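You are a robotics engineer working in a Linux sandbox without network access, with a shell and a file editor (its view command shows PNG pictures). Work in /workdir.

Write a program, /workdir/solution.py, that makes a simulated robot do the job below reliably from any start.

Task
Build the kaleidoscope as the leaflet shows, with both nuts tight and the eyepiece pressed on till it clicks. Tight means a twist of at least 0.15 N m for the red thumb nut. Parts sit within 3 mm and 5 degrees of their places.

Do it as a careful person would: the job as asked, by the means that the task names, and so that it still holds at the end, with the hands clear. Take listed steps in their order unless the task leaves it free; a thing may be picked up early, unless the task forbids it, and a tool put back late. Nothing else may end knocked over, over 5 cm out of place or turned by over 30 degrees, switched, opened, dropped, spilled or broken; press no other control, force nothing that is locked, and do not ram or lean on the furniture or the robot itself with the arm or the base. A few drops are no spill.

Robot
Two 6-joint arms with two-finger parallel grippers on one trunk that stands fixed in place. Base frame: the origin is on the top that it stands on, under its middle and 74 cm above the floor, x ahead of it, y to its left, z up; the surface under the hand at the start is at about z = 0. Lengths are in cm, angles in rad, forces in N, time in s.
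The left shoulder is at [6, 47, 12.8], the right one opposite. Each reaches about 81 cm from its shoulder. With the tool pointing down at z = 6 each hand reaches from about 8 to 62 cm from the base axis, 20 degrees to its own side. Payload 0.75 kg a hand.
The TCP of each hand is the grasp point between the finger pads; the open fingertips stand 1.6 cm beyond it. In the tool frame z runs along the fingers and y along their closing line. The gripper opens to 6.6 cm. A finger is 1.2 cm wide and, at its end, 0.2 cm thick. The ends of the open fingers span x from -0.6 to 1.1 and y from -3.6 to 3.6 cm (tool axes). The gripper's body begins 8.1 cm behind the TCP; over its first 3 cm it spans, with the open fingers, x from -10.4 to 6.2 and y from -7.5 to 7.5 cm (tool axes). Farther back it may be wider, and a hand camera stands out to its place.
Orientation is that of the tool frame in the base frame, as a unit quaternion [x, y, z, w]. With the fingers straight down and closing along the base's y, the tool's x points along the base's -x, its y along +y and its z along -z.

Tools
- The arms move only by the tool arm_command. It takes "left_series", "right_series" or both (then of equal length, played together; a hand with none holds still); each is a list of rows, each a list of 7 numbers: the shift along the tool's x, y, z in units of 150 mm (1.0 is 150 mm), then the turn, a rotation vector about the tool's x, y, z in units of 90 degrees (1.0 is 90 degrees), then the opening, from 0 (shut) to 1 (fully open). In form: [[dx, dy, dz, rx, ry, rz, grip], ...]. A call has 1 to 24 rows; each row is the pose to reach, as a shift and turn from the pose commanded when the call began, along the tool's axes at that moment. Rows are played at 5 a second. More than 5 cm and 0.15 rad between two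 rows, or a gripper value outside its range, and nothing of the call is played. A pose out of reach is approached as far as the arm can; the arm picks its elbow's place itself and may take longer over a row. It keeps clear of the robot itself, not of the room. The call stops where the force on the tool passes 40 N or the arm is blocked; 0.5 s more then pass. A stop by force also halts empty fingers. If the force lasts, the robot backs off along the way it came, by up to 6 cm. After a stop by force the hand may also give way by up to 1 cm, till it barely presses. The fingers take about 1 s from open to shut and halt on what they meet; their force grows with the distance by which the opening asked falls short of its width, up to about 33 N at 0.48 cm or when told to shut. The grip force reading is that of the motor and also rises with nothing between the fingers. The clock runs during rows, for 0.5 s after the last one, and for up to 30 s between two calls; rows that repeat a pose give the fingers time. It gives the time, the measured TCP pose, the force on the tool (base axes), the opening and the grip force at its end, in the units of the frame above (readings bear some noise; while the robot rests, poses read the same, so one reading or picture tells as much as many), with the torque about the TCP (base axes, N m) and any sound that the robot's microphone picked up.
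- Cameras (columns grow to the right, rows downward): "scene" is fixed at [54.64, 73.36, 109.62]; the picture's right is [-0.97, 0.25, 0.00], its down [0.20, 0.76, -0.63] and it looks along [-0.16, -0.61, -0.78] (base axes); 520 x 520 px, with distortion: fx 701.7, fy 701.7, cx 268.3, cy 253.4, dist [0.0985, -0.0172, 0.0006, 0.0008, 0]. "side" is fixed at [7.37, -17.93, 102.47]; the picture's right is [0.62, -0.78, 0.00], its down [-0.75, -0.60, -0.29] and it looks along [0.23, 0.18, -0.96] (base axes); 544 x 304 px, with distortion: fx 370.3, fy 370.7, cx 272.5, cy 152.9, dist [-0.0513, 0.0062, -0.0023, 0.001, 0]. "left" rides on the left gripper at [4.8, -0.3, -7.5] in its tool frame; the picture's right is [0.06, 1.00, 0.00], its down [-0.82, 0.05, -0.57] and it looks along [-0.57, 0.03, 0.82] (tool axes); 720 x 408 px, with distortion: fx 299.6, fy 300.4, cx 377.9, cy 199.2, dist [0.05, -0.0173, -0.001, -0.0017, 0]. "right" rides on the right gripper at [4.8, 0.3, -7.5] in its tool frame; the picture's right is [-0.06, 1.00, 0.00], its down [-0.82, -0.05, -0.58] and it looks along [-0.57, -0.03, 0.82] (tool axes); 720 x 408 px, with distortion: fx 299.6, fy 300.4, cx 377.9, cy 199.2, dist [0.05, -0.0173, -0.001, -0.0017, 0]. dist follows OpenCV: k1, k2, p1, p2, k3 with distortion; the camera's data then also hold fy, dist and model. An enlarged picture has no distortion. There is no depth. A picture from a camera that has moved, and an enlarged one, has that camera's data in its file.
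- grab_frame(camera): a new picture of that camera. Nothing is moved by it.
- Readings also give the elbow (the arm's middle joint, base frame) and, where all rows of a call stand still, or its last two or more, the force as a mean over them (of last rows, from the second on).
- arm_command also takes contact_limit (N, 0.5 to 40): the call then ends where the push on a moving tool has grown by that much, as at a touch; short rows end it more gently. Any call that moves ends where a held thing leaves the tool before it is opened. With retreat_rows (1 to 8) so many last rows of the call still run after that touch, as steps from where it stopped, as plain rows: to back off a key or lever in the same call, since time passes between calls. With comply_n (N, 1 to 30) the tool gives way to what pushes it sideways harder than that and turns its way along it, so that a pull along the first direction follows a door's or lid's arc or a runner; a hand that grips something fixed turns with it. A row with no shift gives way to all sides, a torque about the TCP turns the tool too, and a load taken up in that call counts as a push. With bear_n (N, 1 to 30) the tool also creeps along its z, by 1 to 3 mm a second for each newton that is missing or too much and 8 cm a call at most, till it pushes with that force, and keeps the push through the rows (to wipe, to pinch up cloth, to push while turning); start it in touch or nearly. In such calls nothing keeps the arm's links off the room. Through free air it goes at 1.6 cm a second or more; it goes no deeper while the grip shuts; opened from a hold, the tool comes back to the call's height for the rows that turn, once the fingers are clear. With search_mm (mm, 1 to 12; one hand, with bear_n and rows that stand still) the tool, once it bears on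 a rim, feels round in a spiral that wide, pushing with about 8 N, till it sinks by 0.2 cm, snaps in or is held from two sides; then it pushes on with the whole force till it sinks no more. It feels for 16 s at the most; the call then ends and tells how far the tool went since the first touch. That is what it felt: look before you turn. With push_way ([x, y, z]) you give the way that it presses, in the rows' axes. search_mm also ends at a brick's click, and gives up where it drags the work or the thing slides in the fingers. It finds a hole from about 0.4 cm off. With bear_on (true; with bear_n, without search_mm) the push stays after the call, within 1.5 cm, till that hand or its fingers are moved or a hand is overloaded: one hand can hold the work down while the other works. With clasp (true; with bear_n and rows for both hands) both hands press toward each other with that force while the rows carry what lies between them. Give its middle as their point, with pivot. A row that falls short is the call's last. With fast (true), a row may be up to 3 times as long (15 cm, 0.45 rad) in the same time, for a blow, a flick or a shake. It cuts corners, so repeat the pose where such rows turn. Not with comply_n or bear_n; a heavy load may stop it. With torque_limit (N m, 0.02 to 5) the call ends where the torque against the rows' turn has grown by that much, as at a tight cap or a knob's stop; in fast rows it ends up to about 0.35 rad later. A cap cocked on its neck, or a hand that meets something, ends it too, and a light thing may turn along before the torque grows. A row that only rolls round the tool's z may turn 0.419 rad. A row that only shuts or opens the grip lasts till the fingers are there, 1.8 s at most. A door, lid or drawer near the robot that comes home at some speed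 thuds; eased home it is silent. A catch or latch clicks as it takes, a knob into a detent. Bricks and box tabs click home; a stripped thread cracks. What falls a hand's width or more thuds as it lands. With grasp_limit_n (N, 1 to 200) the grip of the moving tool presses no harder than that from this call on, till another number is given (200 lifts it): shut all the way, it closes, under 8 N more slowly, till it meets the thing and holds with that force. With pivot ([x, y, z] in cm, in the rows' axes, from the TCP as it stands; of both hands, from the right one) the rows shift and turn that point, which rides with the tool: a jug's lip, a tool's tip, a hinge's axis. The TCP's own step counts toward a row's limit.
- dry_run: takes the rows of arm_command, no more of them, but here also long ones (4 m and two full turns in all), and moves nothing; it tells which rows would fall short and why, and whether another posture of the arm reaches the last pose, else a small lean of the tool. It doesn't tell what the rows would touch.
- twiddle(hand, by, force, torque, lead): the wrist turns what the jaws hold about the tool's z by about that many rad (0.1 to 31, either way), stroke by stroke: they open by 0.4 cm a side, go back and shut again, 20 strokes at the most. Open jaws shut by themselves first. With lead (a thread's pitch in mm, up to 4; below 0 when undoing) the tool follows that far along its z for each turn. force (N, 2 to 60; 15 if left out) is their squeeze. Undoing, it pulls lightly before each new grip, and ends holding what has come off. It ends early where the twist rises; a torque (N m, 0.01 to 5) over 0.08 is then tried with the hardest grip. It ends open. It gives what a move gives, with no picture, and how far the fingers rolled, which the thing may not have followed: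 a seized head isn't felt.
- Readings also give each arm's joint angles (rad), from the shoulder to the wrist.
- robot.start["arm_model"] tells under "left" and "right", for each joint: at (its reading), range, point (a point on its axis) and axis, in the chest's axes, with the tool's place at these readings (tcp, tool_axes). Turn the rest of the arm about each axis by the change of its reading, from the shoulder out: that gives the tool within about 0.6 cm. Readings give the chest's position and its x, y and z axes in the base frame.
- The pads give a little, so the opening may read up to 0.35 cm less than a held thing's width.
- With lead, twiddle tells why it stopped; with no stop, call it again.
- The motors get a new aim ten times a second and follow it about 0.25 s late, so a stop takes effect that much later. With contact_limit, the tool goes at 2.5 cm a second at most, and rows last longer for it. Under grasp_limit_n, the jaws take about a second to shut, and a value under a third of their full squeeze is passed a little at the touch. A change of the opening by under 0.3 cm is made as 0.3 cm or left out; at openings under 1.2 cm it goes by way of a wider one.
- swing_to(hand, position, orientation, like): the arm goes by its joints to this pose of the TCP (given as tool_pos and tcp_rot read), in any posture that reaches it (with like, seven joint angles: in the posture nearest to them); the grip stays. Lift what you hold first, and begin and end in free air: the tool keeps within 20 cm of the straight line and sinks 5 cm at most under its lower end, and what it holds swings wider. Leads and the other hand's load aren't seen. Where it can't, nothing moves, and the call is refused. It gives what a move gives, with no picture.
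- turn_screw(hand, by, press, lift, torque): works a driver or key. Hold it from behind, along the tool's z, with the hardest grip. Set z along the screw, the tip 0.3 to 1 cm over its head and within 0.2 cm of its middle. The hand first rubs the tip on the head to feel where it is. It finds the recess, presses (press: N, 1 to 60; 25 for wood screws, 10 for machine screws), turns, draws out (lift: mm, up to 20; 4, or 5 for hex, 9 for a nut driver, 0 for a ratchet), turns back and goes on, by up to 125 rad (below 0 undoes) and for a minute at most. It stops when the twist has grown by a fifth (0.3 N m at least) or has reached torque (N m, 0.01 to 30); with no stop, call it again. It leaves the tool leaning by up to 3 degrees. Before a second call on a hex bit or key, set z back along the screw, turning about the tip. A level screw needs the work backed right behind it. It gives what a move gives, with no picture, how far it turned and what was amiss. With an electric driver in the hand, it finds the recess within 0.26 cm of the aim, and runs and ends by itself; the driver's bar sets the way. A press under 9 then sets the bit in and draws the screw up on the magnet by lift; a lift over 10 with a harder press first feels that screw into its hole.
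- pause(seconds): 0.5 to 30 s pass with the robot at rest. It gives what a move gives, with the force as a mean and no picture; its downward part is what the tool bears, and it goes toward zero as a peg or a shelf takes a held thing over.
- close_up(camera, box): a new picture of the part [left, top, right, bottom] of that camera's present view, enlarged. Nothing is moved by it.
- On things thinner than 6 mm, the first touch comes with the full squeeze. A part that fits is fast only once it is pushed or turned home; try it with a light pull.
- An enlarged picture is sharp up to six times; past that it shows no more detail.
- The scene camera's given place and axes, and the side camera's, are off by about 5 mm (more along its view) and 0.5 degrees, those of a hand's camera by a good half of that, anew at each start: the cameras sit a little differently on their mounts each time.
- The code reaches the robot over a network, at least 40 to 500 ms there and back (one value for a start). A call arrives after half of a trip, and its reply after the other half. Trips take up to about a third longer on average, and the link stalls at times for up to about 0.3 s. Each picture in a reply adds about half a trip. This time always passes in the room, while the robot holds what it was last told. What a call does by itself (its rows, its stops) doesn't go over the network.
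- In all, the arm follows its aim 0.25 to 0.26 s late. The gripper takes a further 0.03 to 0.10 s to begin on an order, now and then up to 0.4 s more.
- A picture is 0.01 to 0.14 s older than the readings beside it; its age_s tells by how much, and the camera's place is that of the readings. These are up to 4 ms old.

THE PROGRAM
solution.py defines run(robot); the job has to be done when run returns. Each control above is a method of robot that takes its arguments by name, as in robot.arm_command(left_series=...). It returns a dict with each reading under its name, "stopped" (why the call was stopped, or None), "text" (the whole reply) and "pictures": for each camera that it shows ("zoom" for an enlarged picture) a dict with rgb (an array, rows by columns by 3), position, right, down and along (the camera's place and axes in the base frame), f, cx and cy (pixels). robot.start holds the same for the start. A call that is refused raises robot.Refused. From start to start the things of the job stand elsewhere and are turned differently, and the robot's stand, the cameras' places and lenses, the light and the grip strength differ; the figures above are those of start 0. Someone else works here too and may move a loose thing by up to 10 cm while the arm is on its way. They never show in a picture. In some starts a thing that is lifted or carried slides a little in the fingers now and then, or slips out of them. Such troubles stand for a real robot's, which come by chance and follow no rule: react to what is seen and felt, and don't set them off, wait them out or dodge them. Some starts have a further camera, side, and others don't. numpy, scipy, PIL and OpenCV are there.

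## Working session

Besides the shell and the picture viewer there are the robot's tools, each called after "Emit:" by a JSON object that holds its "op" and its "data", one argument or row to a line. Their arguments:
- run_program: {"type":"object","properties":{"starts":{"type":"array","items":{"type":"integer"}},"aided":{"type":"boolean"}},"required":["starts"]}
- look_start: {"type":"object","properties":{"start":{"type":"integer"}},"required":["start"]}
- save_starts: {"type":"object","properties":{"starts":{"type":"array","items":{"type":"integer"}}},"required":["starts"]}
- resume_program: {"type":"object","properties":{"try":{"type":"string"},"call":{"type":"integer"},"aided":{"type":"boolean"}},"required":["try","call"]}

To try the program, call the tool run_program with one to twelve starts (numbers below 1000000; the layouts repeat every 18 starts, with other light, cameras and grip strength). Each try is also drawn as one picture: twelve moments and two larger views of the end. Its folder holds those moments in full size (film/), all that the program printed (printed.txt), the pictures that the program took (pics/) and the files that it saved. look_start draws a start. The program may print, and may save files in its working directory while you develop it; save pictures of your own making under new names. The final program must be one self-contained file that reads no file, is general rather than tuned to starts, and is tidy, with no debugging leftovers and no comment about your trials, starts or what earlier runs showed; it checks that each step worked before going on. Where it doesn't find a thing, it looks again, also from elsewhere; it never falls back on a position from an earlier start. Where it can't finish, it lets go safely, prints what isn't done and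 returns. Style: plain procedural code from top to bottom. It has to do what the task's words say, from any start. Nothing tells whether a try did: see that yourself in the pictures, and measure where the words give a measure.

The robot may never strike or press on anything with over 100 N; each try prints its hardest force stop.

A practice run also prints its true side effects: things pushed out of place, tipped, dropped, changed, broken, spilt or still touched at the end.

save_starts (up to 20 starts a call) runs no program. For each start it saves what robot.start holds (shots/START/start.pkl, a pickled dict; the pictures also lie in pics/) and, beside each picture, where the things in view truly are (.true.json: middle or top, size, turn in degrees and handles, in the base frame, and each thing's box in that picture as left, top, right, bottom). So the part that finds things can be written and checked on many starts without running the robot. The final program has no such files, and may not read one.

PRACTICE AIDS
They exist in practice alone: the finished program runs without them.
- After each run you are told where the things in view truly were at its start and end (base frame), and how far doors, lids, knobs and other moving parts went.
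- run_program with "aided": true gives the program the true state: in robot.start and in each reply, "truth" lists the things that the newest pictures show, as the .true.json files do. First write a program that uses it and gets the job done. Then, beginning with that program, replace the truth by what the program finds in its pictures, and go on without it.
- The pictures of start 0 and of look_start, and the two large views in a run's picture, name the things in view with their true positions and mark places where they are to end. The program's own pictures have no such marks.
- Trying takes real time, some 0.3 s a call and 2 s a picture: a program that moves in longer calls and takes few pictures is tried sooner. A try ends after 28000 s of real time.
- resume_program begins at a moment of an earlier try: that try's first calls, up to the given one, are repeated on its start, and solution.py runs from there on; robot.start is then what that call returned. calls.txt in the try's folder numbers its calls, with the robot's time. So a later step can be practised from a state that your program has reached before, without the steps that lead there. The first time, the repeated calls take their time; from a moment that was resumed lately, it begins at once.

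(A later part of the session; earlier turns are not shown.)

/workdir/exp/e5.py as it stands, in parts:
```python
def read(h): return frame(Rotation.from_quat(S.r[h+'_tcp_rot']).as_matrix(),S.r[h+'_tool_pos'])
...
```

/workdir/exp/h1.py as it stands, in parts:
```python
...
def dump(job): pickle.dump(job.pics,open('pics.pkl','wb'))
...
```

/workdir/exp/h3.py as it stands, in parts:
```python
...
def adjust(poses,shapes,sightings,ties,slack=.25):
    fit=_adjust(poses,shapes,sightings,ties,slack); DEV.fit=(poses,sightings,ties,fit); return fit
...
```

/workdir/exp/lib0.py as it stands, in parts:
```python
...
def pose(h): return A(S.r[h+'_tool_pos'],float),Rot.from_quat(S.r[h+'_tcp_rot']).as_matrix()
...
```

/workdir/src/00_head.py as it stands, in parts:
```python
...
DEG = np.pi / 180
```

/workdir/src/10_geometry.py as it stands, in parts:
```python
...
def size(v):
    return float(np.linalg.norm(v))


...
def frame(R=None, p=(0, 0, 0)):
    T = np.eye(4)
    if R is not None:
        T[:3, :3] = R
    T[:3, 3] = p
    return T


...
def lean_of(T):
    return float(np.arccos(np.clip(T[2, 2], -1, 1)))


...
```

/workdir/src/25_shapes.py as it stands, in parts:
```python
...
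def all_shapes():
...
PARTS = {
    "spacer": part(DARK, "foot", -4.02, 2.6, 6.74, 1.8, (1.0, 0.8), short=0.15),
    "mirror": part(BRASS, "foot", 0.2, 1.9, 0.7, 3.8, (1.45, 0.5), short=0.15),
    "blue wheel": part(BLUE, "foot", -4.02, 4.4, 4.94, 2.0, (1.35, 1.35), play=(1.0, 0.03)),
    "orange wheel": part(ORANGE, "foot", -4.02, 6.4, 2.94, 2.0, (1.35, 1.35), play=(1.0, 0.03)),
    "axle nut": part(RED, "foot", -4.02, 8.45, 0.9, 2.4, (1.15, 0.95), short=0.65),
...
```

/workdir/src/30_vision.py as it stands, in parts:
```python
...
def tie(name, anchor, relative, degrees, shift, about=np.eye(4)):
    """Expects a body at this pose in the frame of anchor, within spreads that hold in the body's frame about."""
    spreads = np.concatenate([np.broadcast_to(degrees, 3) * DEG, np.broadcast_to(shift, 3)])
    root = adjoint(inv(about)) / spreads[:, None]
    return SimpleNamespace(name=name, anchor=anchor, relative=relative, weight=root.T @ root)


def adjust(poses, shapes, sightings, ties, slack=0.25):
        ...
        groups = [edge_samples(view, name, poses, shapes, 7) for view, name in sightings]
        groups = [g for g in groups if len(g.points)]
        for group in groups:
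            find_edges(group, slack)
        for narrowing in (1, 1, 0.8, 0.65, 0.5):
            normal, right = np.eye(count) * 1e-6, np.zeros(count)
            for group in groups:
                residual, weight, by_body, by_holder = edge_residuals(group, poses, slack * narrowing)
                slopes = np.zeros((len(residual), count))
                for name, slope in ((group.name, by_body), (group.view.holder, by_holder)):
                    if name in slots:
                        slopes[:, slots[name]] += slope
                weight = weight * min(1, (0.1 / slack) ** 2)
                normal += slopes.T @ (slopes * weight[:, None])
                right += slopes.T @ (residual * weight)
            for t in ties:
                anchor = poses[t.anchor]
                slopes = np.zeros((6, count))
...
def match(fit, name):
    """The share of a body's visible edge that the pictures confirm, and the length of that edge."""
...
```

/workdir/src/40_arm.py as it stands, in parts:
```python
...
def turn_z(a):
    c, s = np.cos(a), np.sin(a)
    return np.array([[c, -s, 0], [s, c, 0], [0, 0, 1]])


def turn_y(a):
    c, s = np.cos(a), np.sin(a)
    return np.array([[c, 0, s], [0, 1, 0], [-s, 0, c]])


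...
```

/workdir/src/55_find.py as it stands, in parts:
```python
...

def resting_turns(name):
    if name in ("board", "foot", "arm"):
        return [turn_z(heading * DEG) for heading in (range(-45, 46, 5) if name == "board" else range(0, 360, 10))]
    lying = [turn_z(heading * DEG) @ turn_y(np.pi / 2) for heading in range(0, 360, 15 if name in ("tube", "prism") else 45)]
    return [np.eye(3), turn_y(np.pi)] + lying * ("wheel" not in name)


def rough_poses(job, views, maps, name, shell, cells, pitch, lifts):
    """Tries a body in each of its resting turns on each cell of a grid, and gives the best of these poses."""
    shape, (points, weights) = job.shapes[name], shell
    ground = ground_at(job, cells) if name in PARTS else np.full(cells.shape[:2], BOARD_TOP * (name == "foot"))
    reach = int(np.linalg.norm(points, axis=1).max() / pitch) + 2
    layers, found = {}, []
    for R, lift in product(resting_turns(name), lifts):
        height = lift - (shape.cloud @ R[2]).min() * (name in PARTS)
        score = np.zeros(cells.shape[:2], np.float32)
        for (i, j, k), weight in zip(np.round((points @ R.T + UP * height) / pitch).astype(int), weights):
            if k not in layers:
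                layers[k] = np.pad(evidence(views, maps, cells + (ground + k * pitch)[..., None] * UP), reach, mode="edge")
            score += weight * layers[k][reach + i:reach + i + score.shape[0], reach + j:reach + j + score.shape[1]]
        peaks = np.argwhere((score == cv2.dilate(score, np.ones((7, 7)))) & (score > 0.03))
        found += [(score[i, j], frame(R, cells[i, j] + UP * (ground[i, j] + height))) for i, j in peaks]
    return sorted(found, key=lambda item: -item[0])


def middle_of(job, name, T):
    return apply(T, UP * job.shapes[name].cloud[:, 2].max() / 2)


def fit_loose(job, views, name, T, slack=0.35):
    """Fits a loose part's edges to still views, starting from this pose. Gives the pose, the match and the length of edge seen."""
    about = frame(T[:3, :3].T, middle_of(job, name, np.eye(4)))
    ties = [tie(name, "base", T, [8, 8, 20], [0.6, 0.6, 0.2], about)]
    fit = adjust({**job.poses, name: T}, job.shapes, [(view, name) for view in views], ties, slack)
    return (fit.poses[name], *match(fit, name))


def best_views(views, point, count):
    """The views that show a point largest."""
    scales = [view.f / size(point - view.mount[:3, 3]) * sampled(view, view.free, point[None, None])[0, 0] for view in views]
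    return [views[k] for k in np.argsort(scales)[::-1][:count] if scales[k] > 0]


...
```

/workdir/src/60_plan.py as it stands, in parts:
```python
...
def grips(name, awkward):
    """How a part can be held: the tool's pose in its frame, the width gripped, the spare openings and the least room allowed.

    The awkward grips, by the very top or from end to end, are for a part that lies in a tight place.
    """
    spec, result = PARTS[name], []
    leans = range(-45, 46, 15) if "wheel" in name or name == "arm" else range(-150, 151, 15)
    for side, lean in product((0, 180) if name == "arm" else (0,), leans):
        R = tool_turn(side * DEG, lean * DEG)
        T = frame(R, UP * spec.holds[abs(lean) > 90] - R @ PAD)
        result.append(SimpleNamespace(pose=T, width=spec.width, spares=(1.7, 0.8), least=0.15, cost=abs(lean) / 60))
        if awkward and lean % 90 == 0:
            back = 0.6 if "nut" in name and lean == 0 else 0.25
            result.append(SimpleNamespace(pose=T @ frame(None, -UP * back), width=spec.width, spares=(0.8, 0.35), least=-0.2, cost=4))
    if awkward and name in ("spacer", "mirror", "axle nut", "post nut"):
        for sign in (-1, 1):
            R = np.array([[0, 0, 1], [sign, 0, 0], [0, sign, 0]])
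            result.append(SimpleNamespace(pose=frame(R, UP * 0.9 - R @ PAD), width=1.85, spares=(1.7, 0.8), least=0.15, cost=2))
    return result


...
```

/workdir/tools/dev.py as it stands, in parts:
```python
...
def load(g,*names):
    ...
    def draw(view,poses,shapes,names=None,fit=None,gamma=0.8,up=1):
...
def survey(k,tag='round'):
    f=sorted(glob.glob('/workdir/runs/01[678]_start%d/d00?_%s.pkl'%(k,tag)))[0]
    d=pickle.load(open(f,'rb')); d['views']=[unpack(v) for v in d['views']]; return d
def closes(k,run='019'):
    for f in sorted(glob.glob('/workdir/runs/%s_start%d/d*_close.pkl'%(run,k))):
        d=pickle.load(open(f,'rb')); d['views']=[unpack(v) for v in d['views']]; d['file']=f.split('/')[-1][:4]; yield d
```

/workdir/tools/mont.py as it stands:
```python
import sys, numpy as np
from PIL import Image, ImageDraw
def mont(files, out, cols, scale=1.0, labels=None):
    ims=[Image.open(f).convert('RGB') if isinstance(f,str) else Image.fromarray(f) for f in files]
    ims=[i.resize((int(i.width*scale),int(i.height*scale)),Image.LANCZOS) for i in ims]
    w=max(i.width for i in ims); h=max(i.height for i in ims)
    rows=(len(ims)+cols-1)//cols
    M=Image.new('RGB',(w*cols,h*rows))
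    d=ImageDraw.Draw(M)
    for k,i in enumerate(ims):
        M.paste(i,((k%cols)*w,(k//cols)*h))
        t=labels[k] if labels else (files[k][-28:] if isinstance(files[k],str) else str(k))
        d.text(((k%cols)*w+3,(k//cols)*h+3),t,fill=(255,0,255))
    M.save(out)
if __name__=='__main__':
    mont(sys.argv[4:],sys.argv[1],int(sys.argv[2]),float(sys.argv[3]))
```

View /workdir/view/a.png

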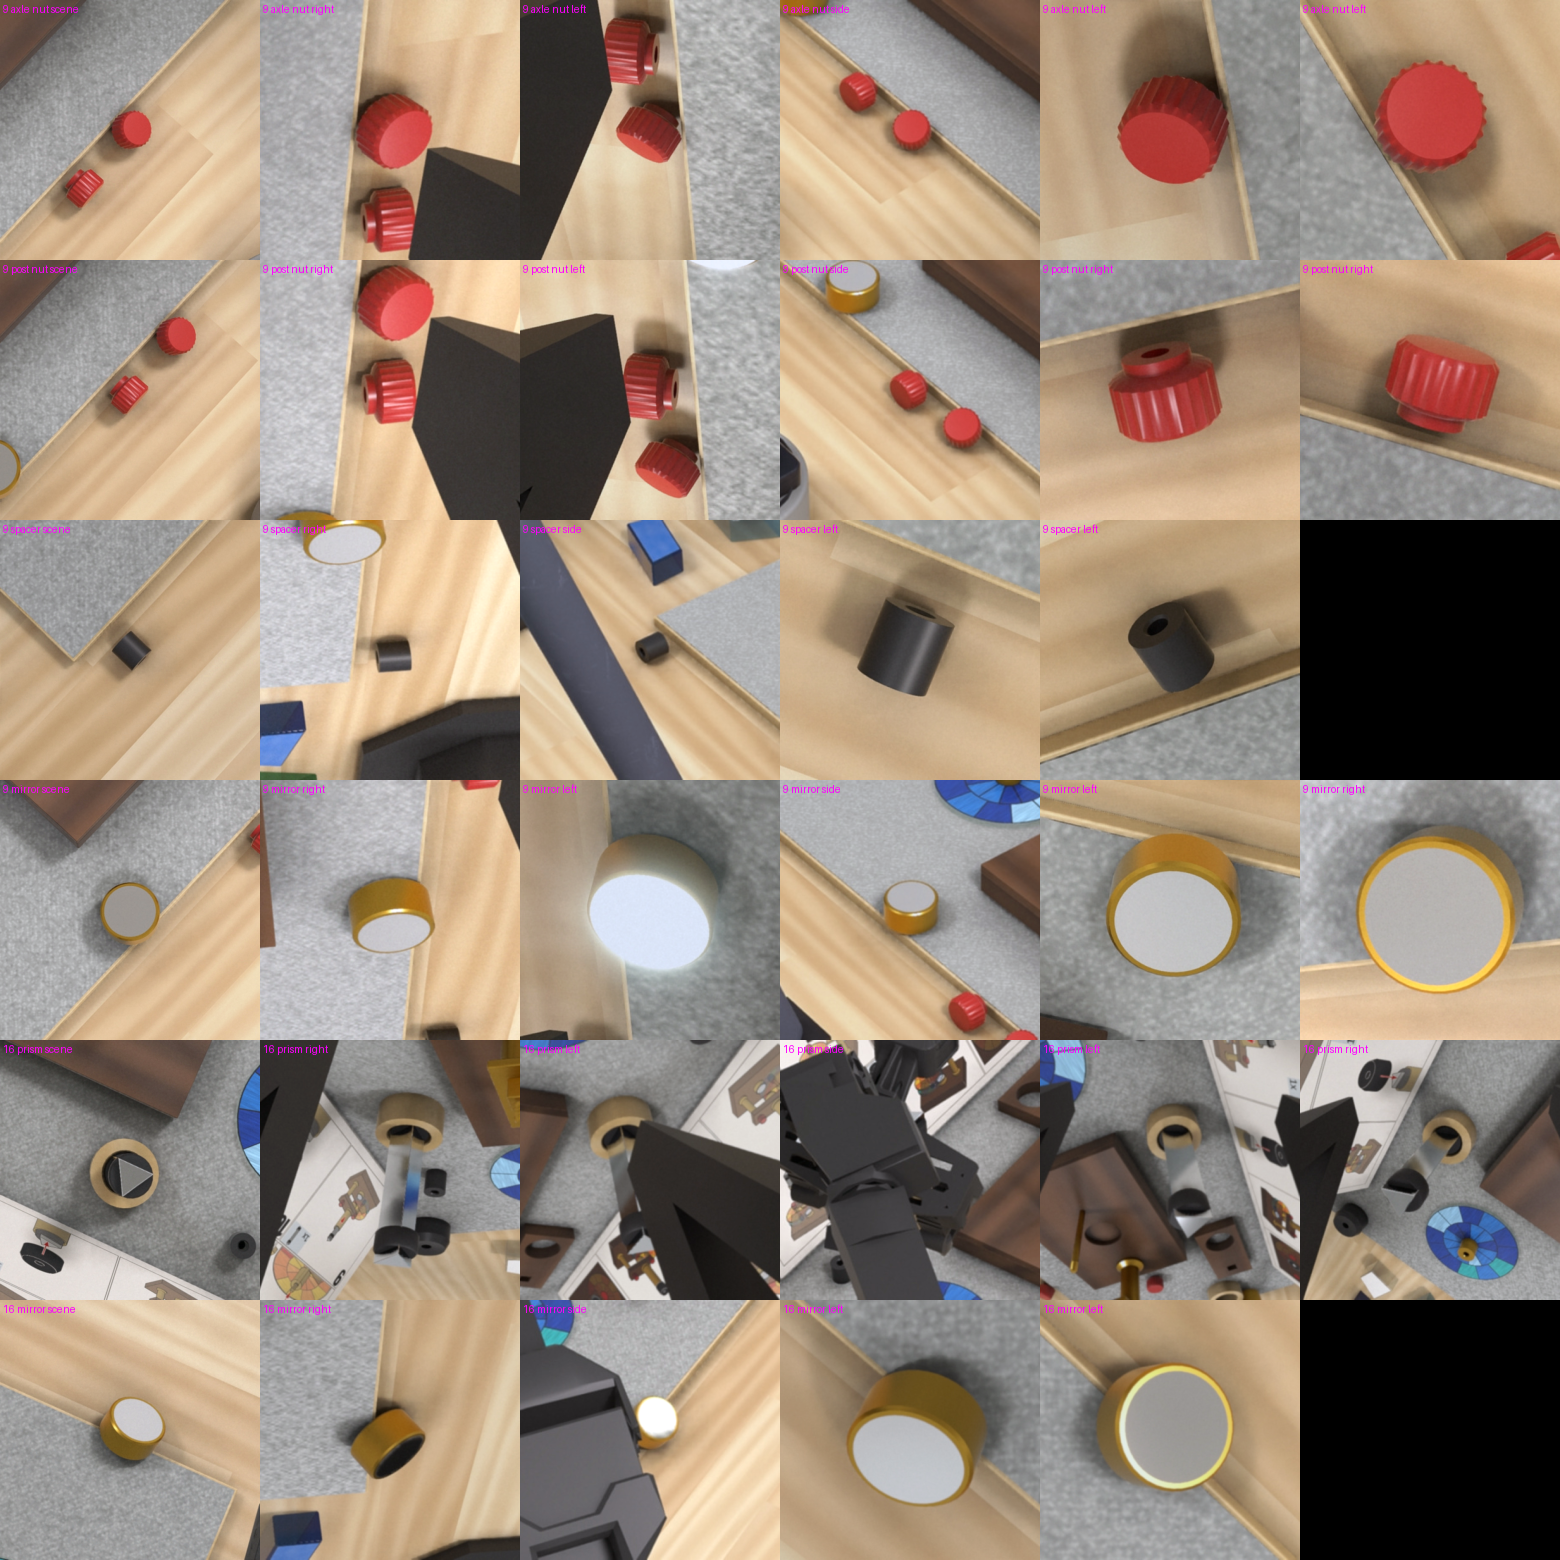

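```bash
cd /workdir && python3 - <<'E'
s=open('src/55_find.py').read()
old=s[s.index("def fit_loose"):s.index("def best_views")]
new='''def fit_loose(job, views, name, T):
    """Fits a loose part's edges to still views, each of which may be a little off. Gives the pose, the match and the length seen."""
    views = [SimpleNamespace(**{**vars(view), "holder": k}) for k, view in enumerate(views)]
    about = frame(T[:3, :3].T, middle_of(job, name, np.eye(4)))
    ties = [tie(name, "base", T, [12, 12, 20], [0.6, 0.6, 0.3], about)] + [tie(view.holder, "base", np.eye(4), 0.01, 0.08) for view in views]
    poses = {**job.poses, name: T, **{view.holder: np.eye(4) for view in views}}
    fit = adjust(poses, job.shapes, [(view, name) for view in views], ties, 0.35)
    return (fit.poses[name], *match(fit, name))


'''
s=s.replace(old,new)
open('src/55_find.py','w').write(s)
E
cat > /tmp/c2.py <<'E'
from dev import *
load(globals(),'00','10','20','25','30','40','45','50','55','60')
shapes=all_shapes(); out=[]
for k in map(int,sys.argv[2:]):
    for d in closes(k):
        n=d['name']; job=SimpleNamespace(shapes=shapes,poses=d['poses'],lowest=0); V=d['views']; c=middle_of(job,n,d['start']); h=middle_of(job,n,np.eye(4))
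        if n=='arm': H=[d['start'],d['start']@frame(turn_z(np.pi))]
        elif n in('tube','prism') or 'wheel' in n: H=[d['start'],d['start']@frame(None,h)@frame(turn_y(np.pi))@frame(None,-h)]
        else: H=[frame(R,c-R@h) for R in resting_turns(n)+[turn_z(a*np.pi/2)@turn_y(.45) for a in range(4)]]
        if n=='prism': H=[T@frame(turn_z(a*DEG)) for T in H for a in (0,30,60,90)]
        t=time.time(); F=[fit_loose(job,V,n,T) for T in H]
        out.append(dict(k=k,n=n,F=F,real=d['real'],true=d['true'],info=d['info'],file=d['file'],t=time.time()-t))
pickle.dump(out,open(sys.argv[1],'wb'))
E
cat > /tmp/c3.py <<'E'
from dev import *
load(globals(),'00','10','20','25','30','40','45','50','55','60')
job=SimpleNamespace(shapes=all_shapes()); R=sum([pickle.load(open(f,'rb')) for f in ('/tmp/r0.pkl','/tmp/r1.pkl')],[]); B=float(sys.argv[1])
for n in PARTS:
    o=[];fl=[]
    for r in R:
        if r['n']!=n: continue
        key=lambda f:(f[1]-B)*f[2]
        F=sorted(r['F'],key=lambda f:-key(f)); T=F[0][0]; ax=0 if n=='arm' else 2
        if not r['real']: fl.append('%.2f/%.0f'%F[0][1:]); continue
        alt=[f for f in F if (abs if n=='spacer' else float)(f[0][:3,ax]@T[:3,ax])<.98]
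        tilt=lean_of(T)/DEG; tt=r['info']['tilt']; dt=min(abs(tilt-tt),abs(180-tilt-tt)) if n=='spacer' else abs(tilt-tt)
        off=size(middle_of(job,n,T)-middle_of(job,n,r['true']))
        bad=dt>3 or off>.4 or (n=='arm' and T[:3,0]@r['true'][:3,0]<.9)
        o.append('%d:%.2f(%.1f)%s'%(r['k'],F[0][1],key(alt[0])/key(F[0]) if alt else 0,' BAD[%s t%.0f/%d o%.1f]'%(r['file'],tilt,tt,off) if bad else ''))
    print(n,' '.join(o),'| false',' '.join(fl),'t %.1f'%np.mean([r['t'] for r in R if r['n']==n]))
E
(./py /tmp/c2.py /tmp/r0.pkl 0 1 2 3 4 5 &  ./py /tmp/c2.py /tmp/r1.pkl 6 7 8 9 13 16; wait); ./py /tmp/c3.py .4
```

```text
spacer 0:0.77(0.2) 1:0.86(0.6) 2:0.86(0.2) 3:0.78(0.6) 4:0.86(0.5) 5:0.87(0.2) 6:0.87(0.1) 7:0.84(0.6) 8:0.80(0.3) 9:0.85(0.4) 13:0.84(0.1) 16:0.82(0.3) | false 0.41/20 0.37/57 0.47/28 0.58/13 0.42/44 0.49/36 0.48/11 0.37/28 0.41/40 t 1.1
mirror 0:0.81(0.7) 1:0.68(0.3) 2:0.73(0.3) 3:0.81(0.7) 4:0.80(0.7) 5:0.78(0.7) 6:0.74(0.7) 7:0.84(0.7) 8:0.82(0.7) 9:0.77(0.1) 13:0.82(0.7) 16:0.61(0.3) BAD[d015 t31/32 o0.6] | false 0.25/87 0.36/76 0.31/57 0.40/82 0.45/69 0.41/47 0.15/42 0.61/102 0.47/89 0.30/55 0.52/54 t 1.5
blue wheel 0:0.88(0.0) 1:0.78(0.0) 2:0.87(0.0) 3:0.41(-182.3) BAD[d004 t171/0 o0.4] 4:0.45(0.2) BAD[d004 t9/0 o0.6] 5:0.88(-0.0) 6:0.75(0.1) 7:0.88(0.0) 8:0.88(0.0) 9:0.87(0.0) 13:0.88(0.0) 16:0.81(0.0) | false  t 0.2
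orange wheel 0:0.84(0.0) 1:0.85(-5.8) BAD[d003 t178/0 o0.6] 2:0.86(0.0) 3:0.85(-0.0) 4:0.87(0.0) 5:0.84(0.4) BAD[d003 t179/0 o0.6] 6:0.84(-5.1) BAD[d003 t179/0 o0.8] 7:0.85(0.0) 8:0.85(0.0) 9:0.86(0.1) 13:0.71(0.1) 16:0.85(-0.0) | false  t 0.2
axle nut 0:0.56(0.7) 1:0.72(0.3) 2:0.78(0.4) 3:0.77(0.6) 4:0.69(0.3) 5:0.80(0.5) 6:0.80(0.5) 7:0.78(0.4) 8:0.78(0.6) 9:0.80(0.4) 13:0.78(0.3) 16:0.76(0.5) | false  t 1.4
arm 0:0.87(0.7) 1:0.89(0.7) 2:0.85(0.7) 3:0.83(0.7) 4:0.84(0.7) 5:0.84(0.7) 6:0.88(0.7) 7:0.87(0.7) 8:0.87(0.7) 9:0.80(0.7) 13:0.85(0.7) 16:0.84(0.7) | false  t 0.2
post nut 0:0.80(0.3) 1:0.72(0.4) 2:0.70(0.2) 3:0.73(0.4) 4:0.71(0.5) 5:0.78(0.5) 6:0.80(0.5) 7:0.73(0.6) 8:0.80(0.2) 9:0.66(0.4) 13:0.68(0.4) 16:0.76(0.3) | false 0.49/43 0.47/59 0.53/45 0.53/53 0.52/51 0.50/48 0.51/42 0.48/54 0.55/51 0.49/44 0.46/68 0.48/42 t 1.4
tube 0:0.81(0.3) 1:0.82(0.1) 2:0.81(-0.0) 3:0.78(0.3) 4:0.82(0.3) 5:0.83(0.5) 6:0.83(0.3) 7:0.81(0.5) 8:0.80(0.5) 9:0.81(0.4) 13:0.82(0.5) 16:0.77(0.3) | false  t 0.2
prism 0:0.75(0.8) 1:0.74(0.9) 2:0.78(0.8) 3:0.76(0.8) 4:0.73(0.8) 5:0.79(0.8) 6:0.72(0.8) 7:0.79(0.8) 8:0.77(0.8) 9:0.78(0.9) 13:0.75(0.8) 16:0.75(0.8) | false  t 0.8
eyepiece 0:0.79(0.6) 1:0.79(0.3) 2:0.80(0.6) 3:0.78(0.2) 4:0.70(0.7) 5:0.79(0.6) 6:0.69(0.8) 7:0.81(0.2) 8:0.81(0.7) 9:0.78(0.6) 13:0.76(0.7) 16:0.74(0.6) | false 0.26/88 0.29/111 0.27/130 0.26/112 0.27/115 0.33/85 0.25/87 0.32/123 0.33/105 0.25/72 0.32/71 0.24/82 t 1.4
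```

```bash
cd /workdir && python3 - <<'E'
s=open('src/55_find.py').read()
old=s[s.index("def resting_turns"):s.index("def rough_poses")]
new='''def resting_turns(name):
    if name in ("board", "foot", "arm"):
        return [turn_z(heading * DEG) for heading in (range(-45, 46, 5) if name == "board" else range(0, 360, 10))]
    lying = [turn_z(heading * DEG) @ turn_y(np.pi / 2) for heading in range(0, 360, 45 if name in SMALL else 15)]
    return [np.eye(3)] if "wheel" in name else [np.eye(3), turn_y(np.pi)] + lying


'''
s=s.replace(old,new)
s+='''

def best_pose(job, views, name, T):
    """Tries a part in all the turns that it can have about this pose. Gives the best pose and its match."""
    if name in SMALL:
        turns = resting_turns(name) + [turn_z(k * np.pi / 2) @ turn_y(0.45) for k in range(4)]
    elif "wheel" in name:
        turns = [T[:3, :3], np.eye(3)] + [turn_z(k * np.pi / 2) @ turn_y(0.15) for k in range(4)]
    else:
        flip = turn_z(np.pi) if name == "arm" else turn_y(np.pi)
        turns = [T[:3, :3] @ R @ turn_z(k * 30 * DEG) for R in (np.eye(3), flip) for k in range(4 if name == "prism" else 1)]
    starts = [frame(R, middle_of(job, name, T) - middle_of(job, name, frame(R))) for R in turns]
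    for count in (3, 1):
        fits = sorted((fit_loose(job, views, name, start) for start in starts), key=lambda fit: (0.4 - fit[1]) * fit[2])
        starts = [fit[0] for fit in fits[:count]]
    return fits[0][0], fits[0][1] * min(fits[0][2] / 20, 1)
'''
open('src/55_find.py','w').write(s)
s=open('src/25_shapes.py').read()
s=s.rstrip()+'\nSMALL = ("spacer", "mirror", "axle nut", "post nut", "eyepiece")\n'
open('src/25_shapes.py','w').write(s)
s=open('src/60_plan.py').read()
s=s.replace('if awkward and name in ("spacer", "mirror", "axle nut", "post nut"):','if awkward and name in SMALL and name != "eyepiece":')
open('src/60_plan.py','w').write(s)
E
cat > /tmp/c4.py <<'E'
from dev import *
load(globals(),'00','10','20','25','30','40','45','50','55','60')
shapes=all_shapes(); mode=sys.argv[1]; res={}
for k in (0,1,2,3,4,5,6,7,8,9,13,16):
    for d in closes(k):
        n=d['name']; job=SimpleNamespace(shapes=shapes,poses=d['poses'],lowest=0); V=d['views']
        if mode=='few': V=[v for v in V[:-2] if v.camera!='side']
        S=d['start']
        if 'wheel' in n and S[2,2]<0: S=frame(None,S[:3,3]*[1,1,0]+[0,0,1])
        T,m=best_pose(job,V,n,S); o=res.setdefault(n,([],[]))
        if not d['real']: o[1].append('%.2f'%m); continue
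        tilt=lean_of(T)/DEG; tt=d['info']['tilt']; dt=min(abs(tilt-tt),abs(180-tilt-tt)) if n=='spacer' else abs(tilt-tt)
        off=size(middle_of(job,n,T)-middle_of(job,n,d['true'])); bad=dt>3 or off>.4 or (n=='arm' and T[:3,0]@d['true'][:3,0]<.9)
        o[0].append('%.2f%s'%(m,' BAD[%d %s t%.0f/%d o%.1f]'%(k,d['file'],tilt,tt,off) if bad else ''))
for n,(a,b) in res.items(): print(n,*a,'| false',*b)
E
(./py /tmp/c4.py all > /tmp/o0.txt 2>&1 &  ./py /tmp/c4.py few > /tmp/o1.txt 2>&1; wait); cat /tmp/o0.txt; echo; cat /tmp/o1.txt
```

```text
orange wheel 0.84 0.85 0.87 0.85 0.86 0.80 0.84 0.84 0.86 0.85 0.86 0.85 | false
blue wheel 0.87 0.79 0.89 0.87 0.87 0.88 0.84 0.89 0.88 0.64 0.89 0.86 | false
arm 0.87 0.89 0.85 0.83 0.84 0.84 0.88 0.87 0.87 0.80 0.85 0.84 | false
tube 0.81 0.82 0.81 0.78 0.81 0.82 0.83 0.82 0.81 0.82 0.82 0.78 | false
axle nut 0.68 0.70 0.67 0.78 0.69 0.80 0.78 0.78 0.79 0.80 0.78 0.76 | false
post nut 0.80 0.73 0.66 0.67 BAD[3 d008 t1/0 o0.4] 0.70 0.78 0.79 0.78 0.79 0.63 0.60 0.76 | false 0.47 0.47 0.53 0.50 0.51 0.49 0.51 0.49 0.52 0.56 0.48 0.46
eyepiece 0.79 0.79 0.80 0.79 0.70 0.79 0.69 0.81 0.81 0.78 0.76 0.73 | false 0.31 0.30 0.27 0.29 0.28 0.30 0.27 0.30 0.33 0.26 0.30 0.21
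prism 0.74 0.74 0.78 0.74 0.73 0.78 0.73 0.78 0.77 0.78 0.74 0.75 | false
spacer 0.77 0.86 0.86 0.84 0.86 0.86 0.61 0.84 0.81 0.86 0.85 0.64 | false 0.35 0.40 0.46 0.35 0.40 0.52 0.44 0.32 0.41
mirror 0.80 0.80 0.72 0.81 0.81 0.78 0.73 0.84 0.83 0.78 0.82 0.77 | false 0.24 0.36 0.43 0.38 0.46 0.45 0.19 0.59 0.58 0.34 0.47

orange wheel 0.87 0.87 0.88 0.77 0.85 0.88 0.75 0.88 0.87 0.87 BAD[9 d003 t1/0 o0.6] 0.87 0.86 | false
blue wheel 0.87 0.88 0.88 0.86 0.49 BAD[4 d004 t6/0 o0.5] 0.87 0.85 0.88 0.88 0.87 0.86 0.86 | false
arm 0.89 0.89 0.86 0.83 0.82 0.88 0.87 0.89 0.86 0.84 0.87 0.85 | false
tube 0.83 0.81 0.81 0.76 BAD[3 d006 t1/0 o0.4] 0.82 0.83 0.80 0.82 0.82 0.83 0.80 0.77 | false
axle nut 0.66 0.71 0.78 0.78 0.71 0.81 0.83 0.78 0.79 BAD[8 d007 t5/0 o0.1] 0.82 0.78 0.77 | false
post nut 0.79 0.73 0.65 0.59 BAD[3 d008 t1/0 o0.6] 0.74 0.80 0.79 0.79 0.78 0.63 0.63 0.71 | false 0.53 0.47 0.48 0.47 0.58 0.42 0.48 0.49 0.53 0.52 0.51 0.52
eyepiece 0.79 0.80 0.81 0.79 BAD[3 d010 t1/0 o0.4] 0.61 BAD[4 d010 t0/0 o0.7] 0.78 0.67 0.80 0.81 0.58 BAD[9 d010 t169/0 o0.4] 0.79 0.70 | false 0.28 0.41 0.27 0.34 0.36 0.37 0.37 0.39 0.30 0.37 0.33 0.36
prism 0.69 BAD[0 d012 t2/0 o0.4] 0.74 0.77 0.73 0.75 0.75 0.66 BAD[6 d012 t180/0 o0.3] 0.76 0.78 0.78 0.74 0.75 | false
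spacer 0.78 0.87 0.86 0.87 BAD[3 d013 t1/0 o0.6] 0.87 0.89 0.87 0.84 0.45 0.83 0.88 0.83 | false 0.43 0.55 0.46 0.25 0.61 0.36 0.14 0.22 0.70
mirror 0.80 0.82 0.69 0.80 BAD[3 d014 t1/0 o0.6] 0.79 0.75 0.68 BAD[6 d015 t1/0 o0.4] 0.81 0.83 0.69 0.80 0.79 | false 0.30 0.36 0.23 0.39 0.44 0.67 0.50 0.63 0.69 0.41 0.58
```

```bash
cd /workdir && sed -i 's/^shapes=all_shapes(); mode/ALIKE=float(sys.argv[2]); shapes=all_shapes(); mode/' /tmp/c4.py && cat > /tmp/c5.py <<'E'
from dev import *
load(globals(),'00','10','20','25','30','40','45','50','55','60')
shapes=all_shapes(); ims=[];lab=[]
_a=adjust
def adjust(*a):
    global FIT; FIT=_a(*a); return FIT
for k,n in ((9,'blue wheel'),(9,'post nut'),(13,'post nut'),(6,'spacer'),(16,'spacer')):
    for d in closes(k):
        if d['name']==n and d['real']:
            job=SimpleNamespace(shapes=shapes,poses=d['poses'],lowest=0); S=d['start']
            T,m=best_pose(job,d['views'],n,S); fit_loose(job,d['views'],n,T); row=[]
            for g in FIT.groups:
                im=draw(g.view,FIT.poses,shapes,None,FIT); h,w=im.shape[:2]; s=min(h,w); row.append(cv2.resize(im[(h-s)//2:(h+s)//2,(w-s)//2:(w+s)//2],(300,300),interpolation=cv2.INTER_AREA)); lab.append('%d %s %s %.2f %s'%(k,n,g.view.camera,g.support.mean(),FIT.poses[g.view.holder][:3,3].round(2)))
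            while len(row)<6: row.append(np.zeros((300,300,3),np.uint8)); lab.append('')
            ims+=row
mont(ims,'/workdir/view/a.png',6,1,lab)
E
(./py /tmp/c4.py all .8 > /tmp/o0.txt 2>&1 & ./py /tmp/c5.py; wait); cat /tmp/o0.txt
```

```text
orange wheel 0.82 0.84 0.84 0.83 0.85 0.84 0.84 0.84 0.86 0.85 0.81 0.85 | false
blue wheel 0.85 0.87 0.86 0.84 0.86 0.88 0.86 0.87 0.88 0.88 0.87 0.85 | false
arm 0.87 0.87 0.85 0.83 0.82 0.84 0.87 0.86 0.86 0.78 0.84 0.84 | false
tube 0.76 0.77 0.73 0.74 0.78 0.80 0.80 0.80 0.79 0.74 0.80 0.74 | false
axle nut 0.65 0.66 0.67 0.78 0.64 0.80 0.75 0.76 0.78 0.79 0.76 0.75 | false
post nut 0.79 0.70 0.61 0.72 0.69 0.75 0.79 0.73 0.78 0.61 0.59 0.74 | false 0.38 0.38 0.48 0.45 0.37 0.41 0.43 0.41 0.46 0.43 0.39 0.38
eyepiece 0.78 0.76 0.72 0.66 0.67 0.75 0.40 BAD[6 d010 t3/0 o0.2] 0.76 0.78 0.74 0.73 0.72 | false 0.21 0.21 0.16 0.22 0.17 0.28 0.21 0.19 0.24 0.16 0.25 0.21
prism 0.73 0.72 0.77 0.73 0.72 0.77 0.71 0.77 0.76 0.76 0.73 0.73 | false
spacer 0.71 0.84 0.81 0.83 0.84 0.78 0.81 0.83 0.71 0.77 0.77 0.80 | false 0.39 0.28 0.41 0.44 0.29 0.47 0.13 0.23 0.41
mirror 0.75 0.73 0.65 0.77 0.74 0.72 0.69 0.78 0.76 0.70 0.74 0.72 | false 0.17 0.20 0.20 0.28 0.31 0.44 0.20 0.43 0.57 0.19 0.42
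```

View /workdir/view/a.png

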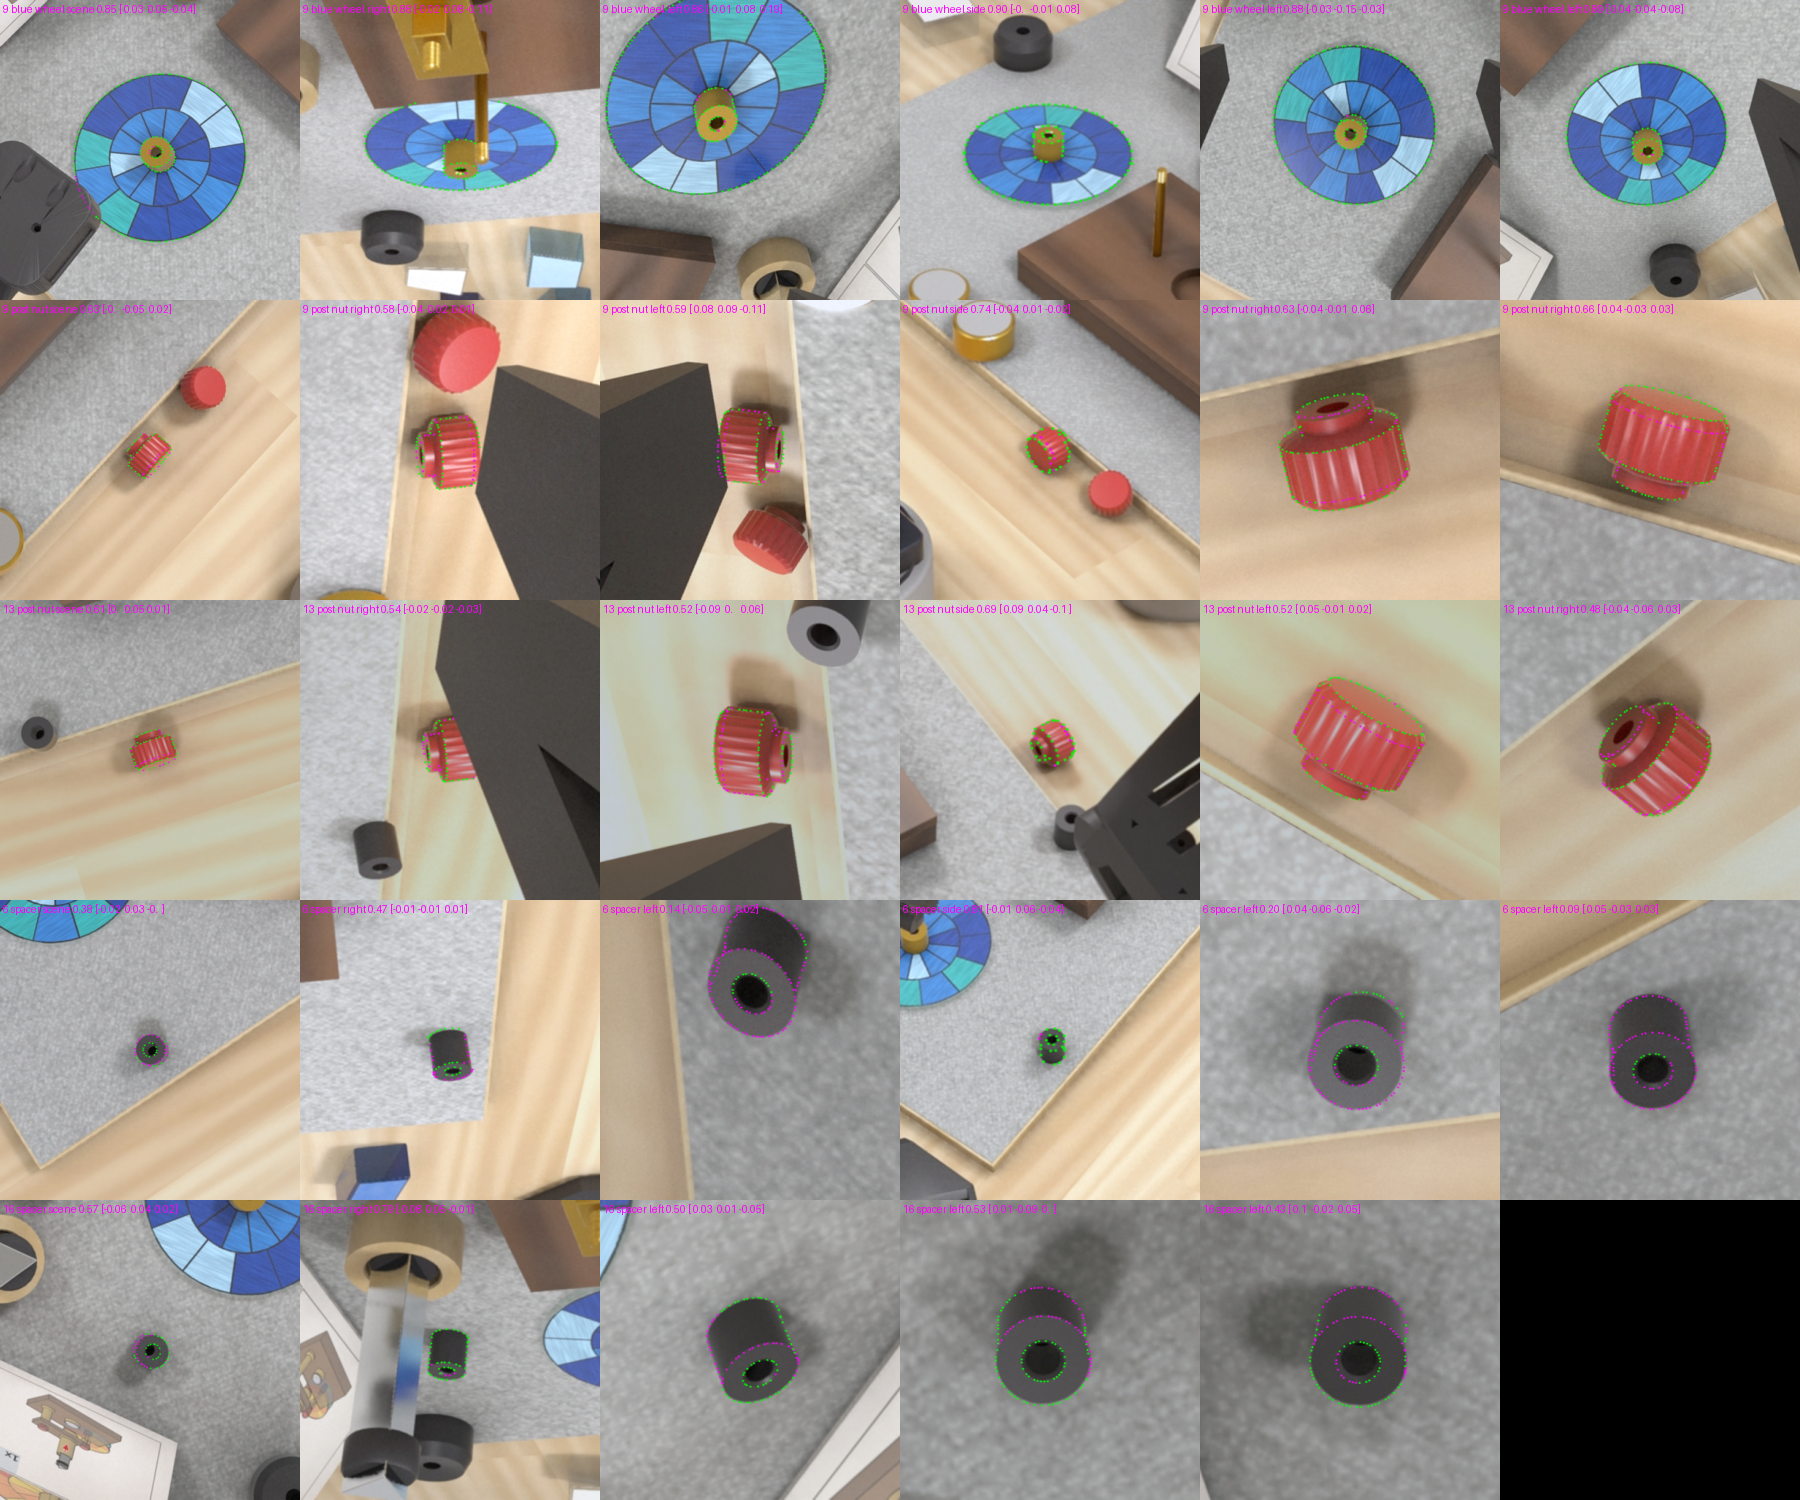

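```bash
cd /workdir && cat > /tmp/e.py <<'E'
from dev import *
import collections
S=collections.defaultdict(set)
for k in range(18):
    for t in survey(k)['truth']:
        S[t['name']].add(tuple(t['size']))
for n,v in S.items(): print(n,sorted(v)[:8])
load(globals(),'00','10','20','25','30','40','45','50','55','60')
shapes=all_shapes()
_a=adjust
def adjust(*a):
    global FIT; FIT=_a(*a); return FIT
for k in (6,16,5):
    for d in closes(k):
        if d['name']=='spacer' and d['real']:
            job=SimpleNamespace(shapes=shapes,poses=d['poses'],lowest=0); T=d['true']
            for i in range(5):
                T,m,L=fit_loose(job,d['views'],'spacer',T); print(k,T[:3,3],T[:3,2],round(m,2),[(g.view.camera,round(float(np.median(g.scale))),round(float(np.median(g.offsets[g.outline,0])),1)) for g in FIT.groups])
E
./py /tmp/e.py
```

```text
kaleidoscope foot [(19.6, 13.0, 11.5)]
round mirror [(3.8, 3.8, 1.9)]
black spacer [(1.8, 1.8, 1.8)]
blue glass wheel [(11.4, 11.4, 2.0)]
orange glass wheel [(11.4, 11.4, 2.0)]
wooden arm [(11.2, 5.2, 1.4)]
brass tube [(4.4, 4.4, 10.8)]
mirror prism [(2.9, 2.9, 11.8)]
red thumb nut [(2.4, 2.4, 1.8)]
black eyepiece [(4.3, 4.3, 2.3)]
kaleidoscope board [(60.0, 50.0, 3.2)]
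blue glass block [(6.2, 2.9, 2.2), (6.4, 3.9, 2.2)]
kaleidoscope leaflet [(42.0, 19.3, 26.5)]
white glass block [(5.2, 4.5, 2.2)]
6 [18.165 16.372  1.192] [-0.013 -0.008  1.   ] 0.64 [('scene', 29, -0.5), ('right', 29, -0.3), ('left', 64, -0.3), ('side', 15, -0.5), ('left', 72, -0.6), ('left', 66, -0.5)]
6 [18.14  16.378  1.223] [ 0.003 -0.003  1.   ] 0.8 [('scene', 29, -0.6), ('right', 29, -0.3), ('left', 64, -0.4), ('side', 15, -0.5), ('left', 72, -0.6), ('left', 66, -0.6)]
6 [18.143 16.372  1.214] [0.    0.002 1.   ] 0.86 [('scene', 29, -0.5), ('right', 29, -0.4), ('left', 64, -0.4), ('side', 15, -0.5), ('left', 72, -0.6), ('left', 66, -0.5)]
6 [18.153 16.373  1.197] [-0.006 -0.008  1.   ] 0.64 [('scene', 29, -0.5), ('right', 29, -0.4), ('left', 64, -0.3), ('side', 15, -0.4), ('left', 72, -0.6), ('left', 66, -0.5)]
6 [18.167 16.361  1.172] [-0.012 -0.008  1.   ] 0.5 [('scene', 29, -0.5), ('right', 29, -0.4), ('left', 64, -0.4), ('side', 15, -0.5), ('left', 72, -0.6), ('left', 66, -0.5)]
16 [43.337 13.646  1.221] [-0.002  0.002  1.   ] 0.81 [('scene', 32, -0.1), ('right', 28, -0.3), ('left', 54, -0.6), ('left', 72, -0.8), ('left', 73, -0.9)]
16 [43.326 13.677  1.273] [-0.003 -0.018  1.   ] 0.71 [('scene', 32, -0.1), ('right', 29, -0.3), ('left', 54, -0.7), ('left', 72, -0.8), ('left', 73, -0.9)]
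16 [43.318 13.596  1.185] [0.006 0.022 1.   ] 0.13 [('scene', 32, -0.1), ('right', 29, -0.3), ('left', 54, -0.7), ('left', 72, -0.8), ('left', 73, -0.9)]
16 [43.331 13.678  1.265] [-0.004 -0.016  1.   ] 0.73 [('scene', 32, -0.2), ('right', 29, -0.3), ('left', 54, -0.6), ('left', 72, -0.8), ('left', 73, -0.9)]
16 [43.337 13.646  1.232] [-0.002  0.002  1.   ] 0.81 [('scene', 32, -0.1), ('right', 28, -0.3), ('left', 54, -0.6), ('left', 72, -0.8), ('left', 73, -0.9)]
5 [17.201 11.204  0.236] [0.    0.002 1.   ] 0.86 [('right', 33, -0.4), ('left', 51, -0.1), ('side', 26, -0.2), ('left', 71, -0.4), ('left', 64, -0.2)]
5 [17.2   11.203  0.247] [0.    0.004 1.   ] 0.86 [('right', 33, -0.4), ('left', 51, -0.2), ('side', 26, -0.2), ('left', 71, -0.5), ('left', 64, -0.2)]
5 [17.2   11.203  0.245] [0.    0.004 1.   ] 0.86 [('right', 33, -0.5), ('left', 51, -0.2), ('side', 26, -0.2), ('left', 71, -0.6), ('left', 64, -0.3)]
5 [17.201 11.202  0.245] [0.    0.004 1.   ] 0.85 [('right', 33, -0.5), ('left', 51, -0.1), ('side', 26, -0.1), ('left', 71, -0.6), ('left', 64, -0.2)]
5 [17.201 11.204  0.244] [-0.001  0.003  1.   ] 0.86 [('right', 33, -0.5), ('left', 51, -0.2), ('side', 26, -0.2), ('left', 71, -0.6), ('left', 64, -0.3)]
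```

```bash
cd /workdir && python3 - <<'E'
s=open('src/30_vision.py').read()
s=s.replace("""                slopes = np.zeros((len(residual), count))
                for name, slope""","""                by_body[:, 2] *= group.name not in ROUND
                slopes = np.zeros((len(residual), count))
                for name, slope""")
open('src/30_vision.py','w').write(s)
s=open('src/25_shapes.py').read()
s=s.rstrip()+'\nROUND = SMALL + ("blue wheel", "orange wheel", "tube")\n'
open('src/25_shapes.py','w').write(s)
E
(./py /tmp/c4.py all 0 > /tmp/o0.txt 2>&1 & ./py /tmp/c4.py all .7 > /tmp/o1.txt 2>&1; wait); cat /tmp/o0.txt; echo; cat /tmp/o1.txt
```

```text
orange wheel 0.85 0.84 0.85 0.82 0.86 0.85 0.85 0.85 0.85 0.86 0.86 0.85 | false
blue wheel 0.88 0.88 0.89 0.87 0.87 0.88 0.87 0.88 0.89 0.89 0.88 0.86 | false
arm 0.87 0.89 0.85 0.83 0.84 0.84 0.88 0.87 0.87 0.80 0.85 0.84 | false
tube 0.81 0.82 0.80 0.78 0.82 0.82 0.83 0.81 0.80 0.81 0.81 0.78 | false
axle nut 0.70 0.71 0.80 0.80 0.70 0.81 0.83 0.79 0.79 0.81 0.78 0.78 | false
post nut 0.80 0.74 0.69 0.77 0.71 0.78 0.80 0.80 0.81 0.68 0.68 0.77 | false 0.49 0.47 0.53 0.52 0.50 0.51 0.49 0.49 0.52 0.56 0.45 0.49
eyepiece 0.79 0.78 0.80 0.77 0.70 0.79 0.72 0.81 0.80 0.78 0.76 0.74 | false 0.32 0.30 0.27 0.30 0.25 0.32 0.29 0.32 0.32 0.27 0.32 0.24
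prism 0.74 0.74 0.78 0.74 0.73 0.78 0.73 0.78 0.77 0.78 0.74 0.75 | false
spacer 0.75 0.85 0.86 0.83 0.86 0.86 0.86 0.83 0.81 0.84 0.84 0.81 | false 0.43 0.38 0.46 0.36 0.41 0.53 0.42 0.35 0.41
mirror 0.80 0.80 0.72 0.81 0.80 0.78 0.73 0.84 0.82 0.77 0.82 0.78 | false 0.26 0.37 0.42 0.35 0.47 0.44 0.23 0.57 0.55 0.32 0.47

orange wheel 0.84 0.83 0.83 0.81 0.86 0.85 0.84 0.84 0.84 0.84 0.82 0.84 | false
blue wheel 0.86 0.88 0.89 0.86 0.87 0.88 0.86 0.88 0.89 0.88 0.87 0.85 | false
arm 0.87 0.88 0.85 0.83 0.83 0.84 0.87 0.87 0.87 0.78 0.84 0.84 | false
tube 0.78 0.78 0.75 0.75 0.79 0.80 0.80 0.80 0.79 0.76 0.80 0.75 | false
axle nut 0.67 0.68 0.80 0.79 0.67 0.81 0.82 0.79 0.78 0.80 0.78 0.78 | false
post nut 0.80 0.72 0.67 0.75 0.69 0.78 0.79 0.80 0.81 0.63 0.65 0.76 | false 0.44 0.44 0.48 0.47 0.46 0.45 0.44 0.43 0.47 0.47 0.37 0.44
eyepiece 0.78 0.76 0.75 0.74 0.67 0.76 0.70 0.78 0.78 0.76 0.73 0.72 | false 0.23 0.23 0.19 0.22 0.20 0.32 0.21 0.23 0.25 0.20 0.26 0.26
prism 0.73 0.72 0.77 0.74 0.73 0.77 0.71 0.77 0.76 0.77 0.73 0.74 | false
spacer 0.73 0.83 0.82 0.82 0.84 0.80 0.82 0.83 0.75 0.76 0.79 0.79 | false 0.31 0.31 0.42 0.32 0.33 0.46 0.21 0.26 0.41
mirror 0.76 0.75 0.67 0.76 0.75 0.73 0.69 0.80 0.78 0.72 0.77 0.73 | false 0.18 0.28 0.26 0.32 0.37 0.41 0.22 0.53 0.52 0.23 0.44
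```

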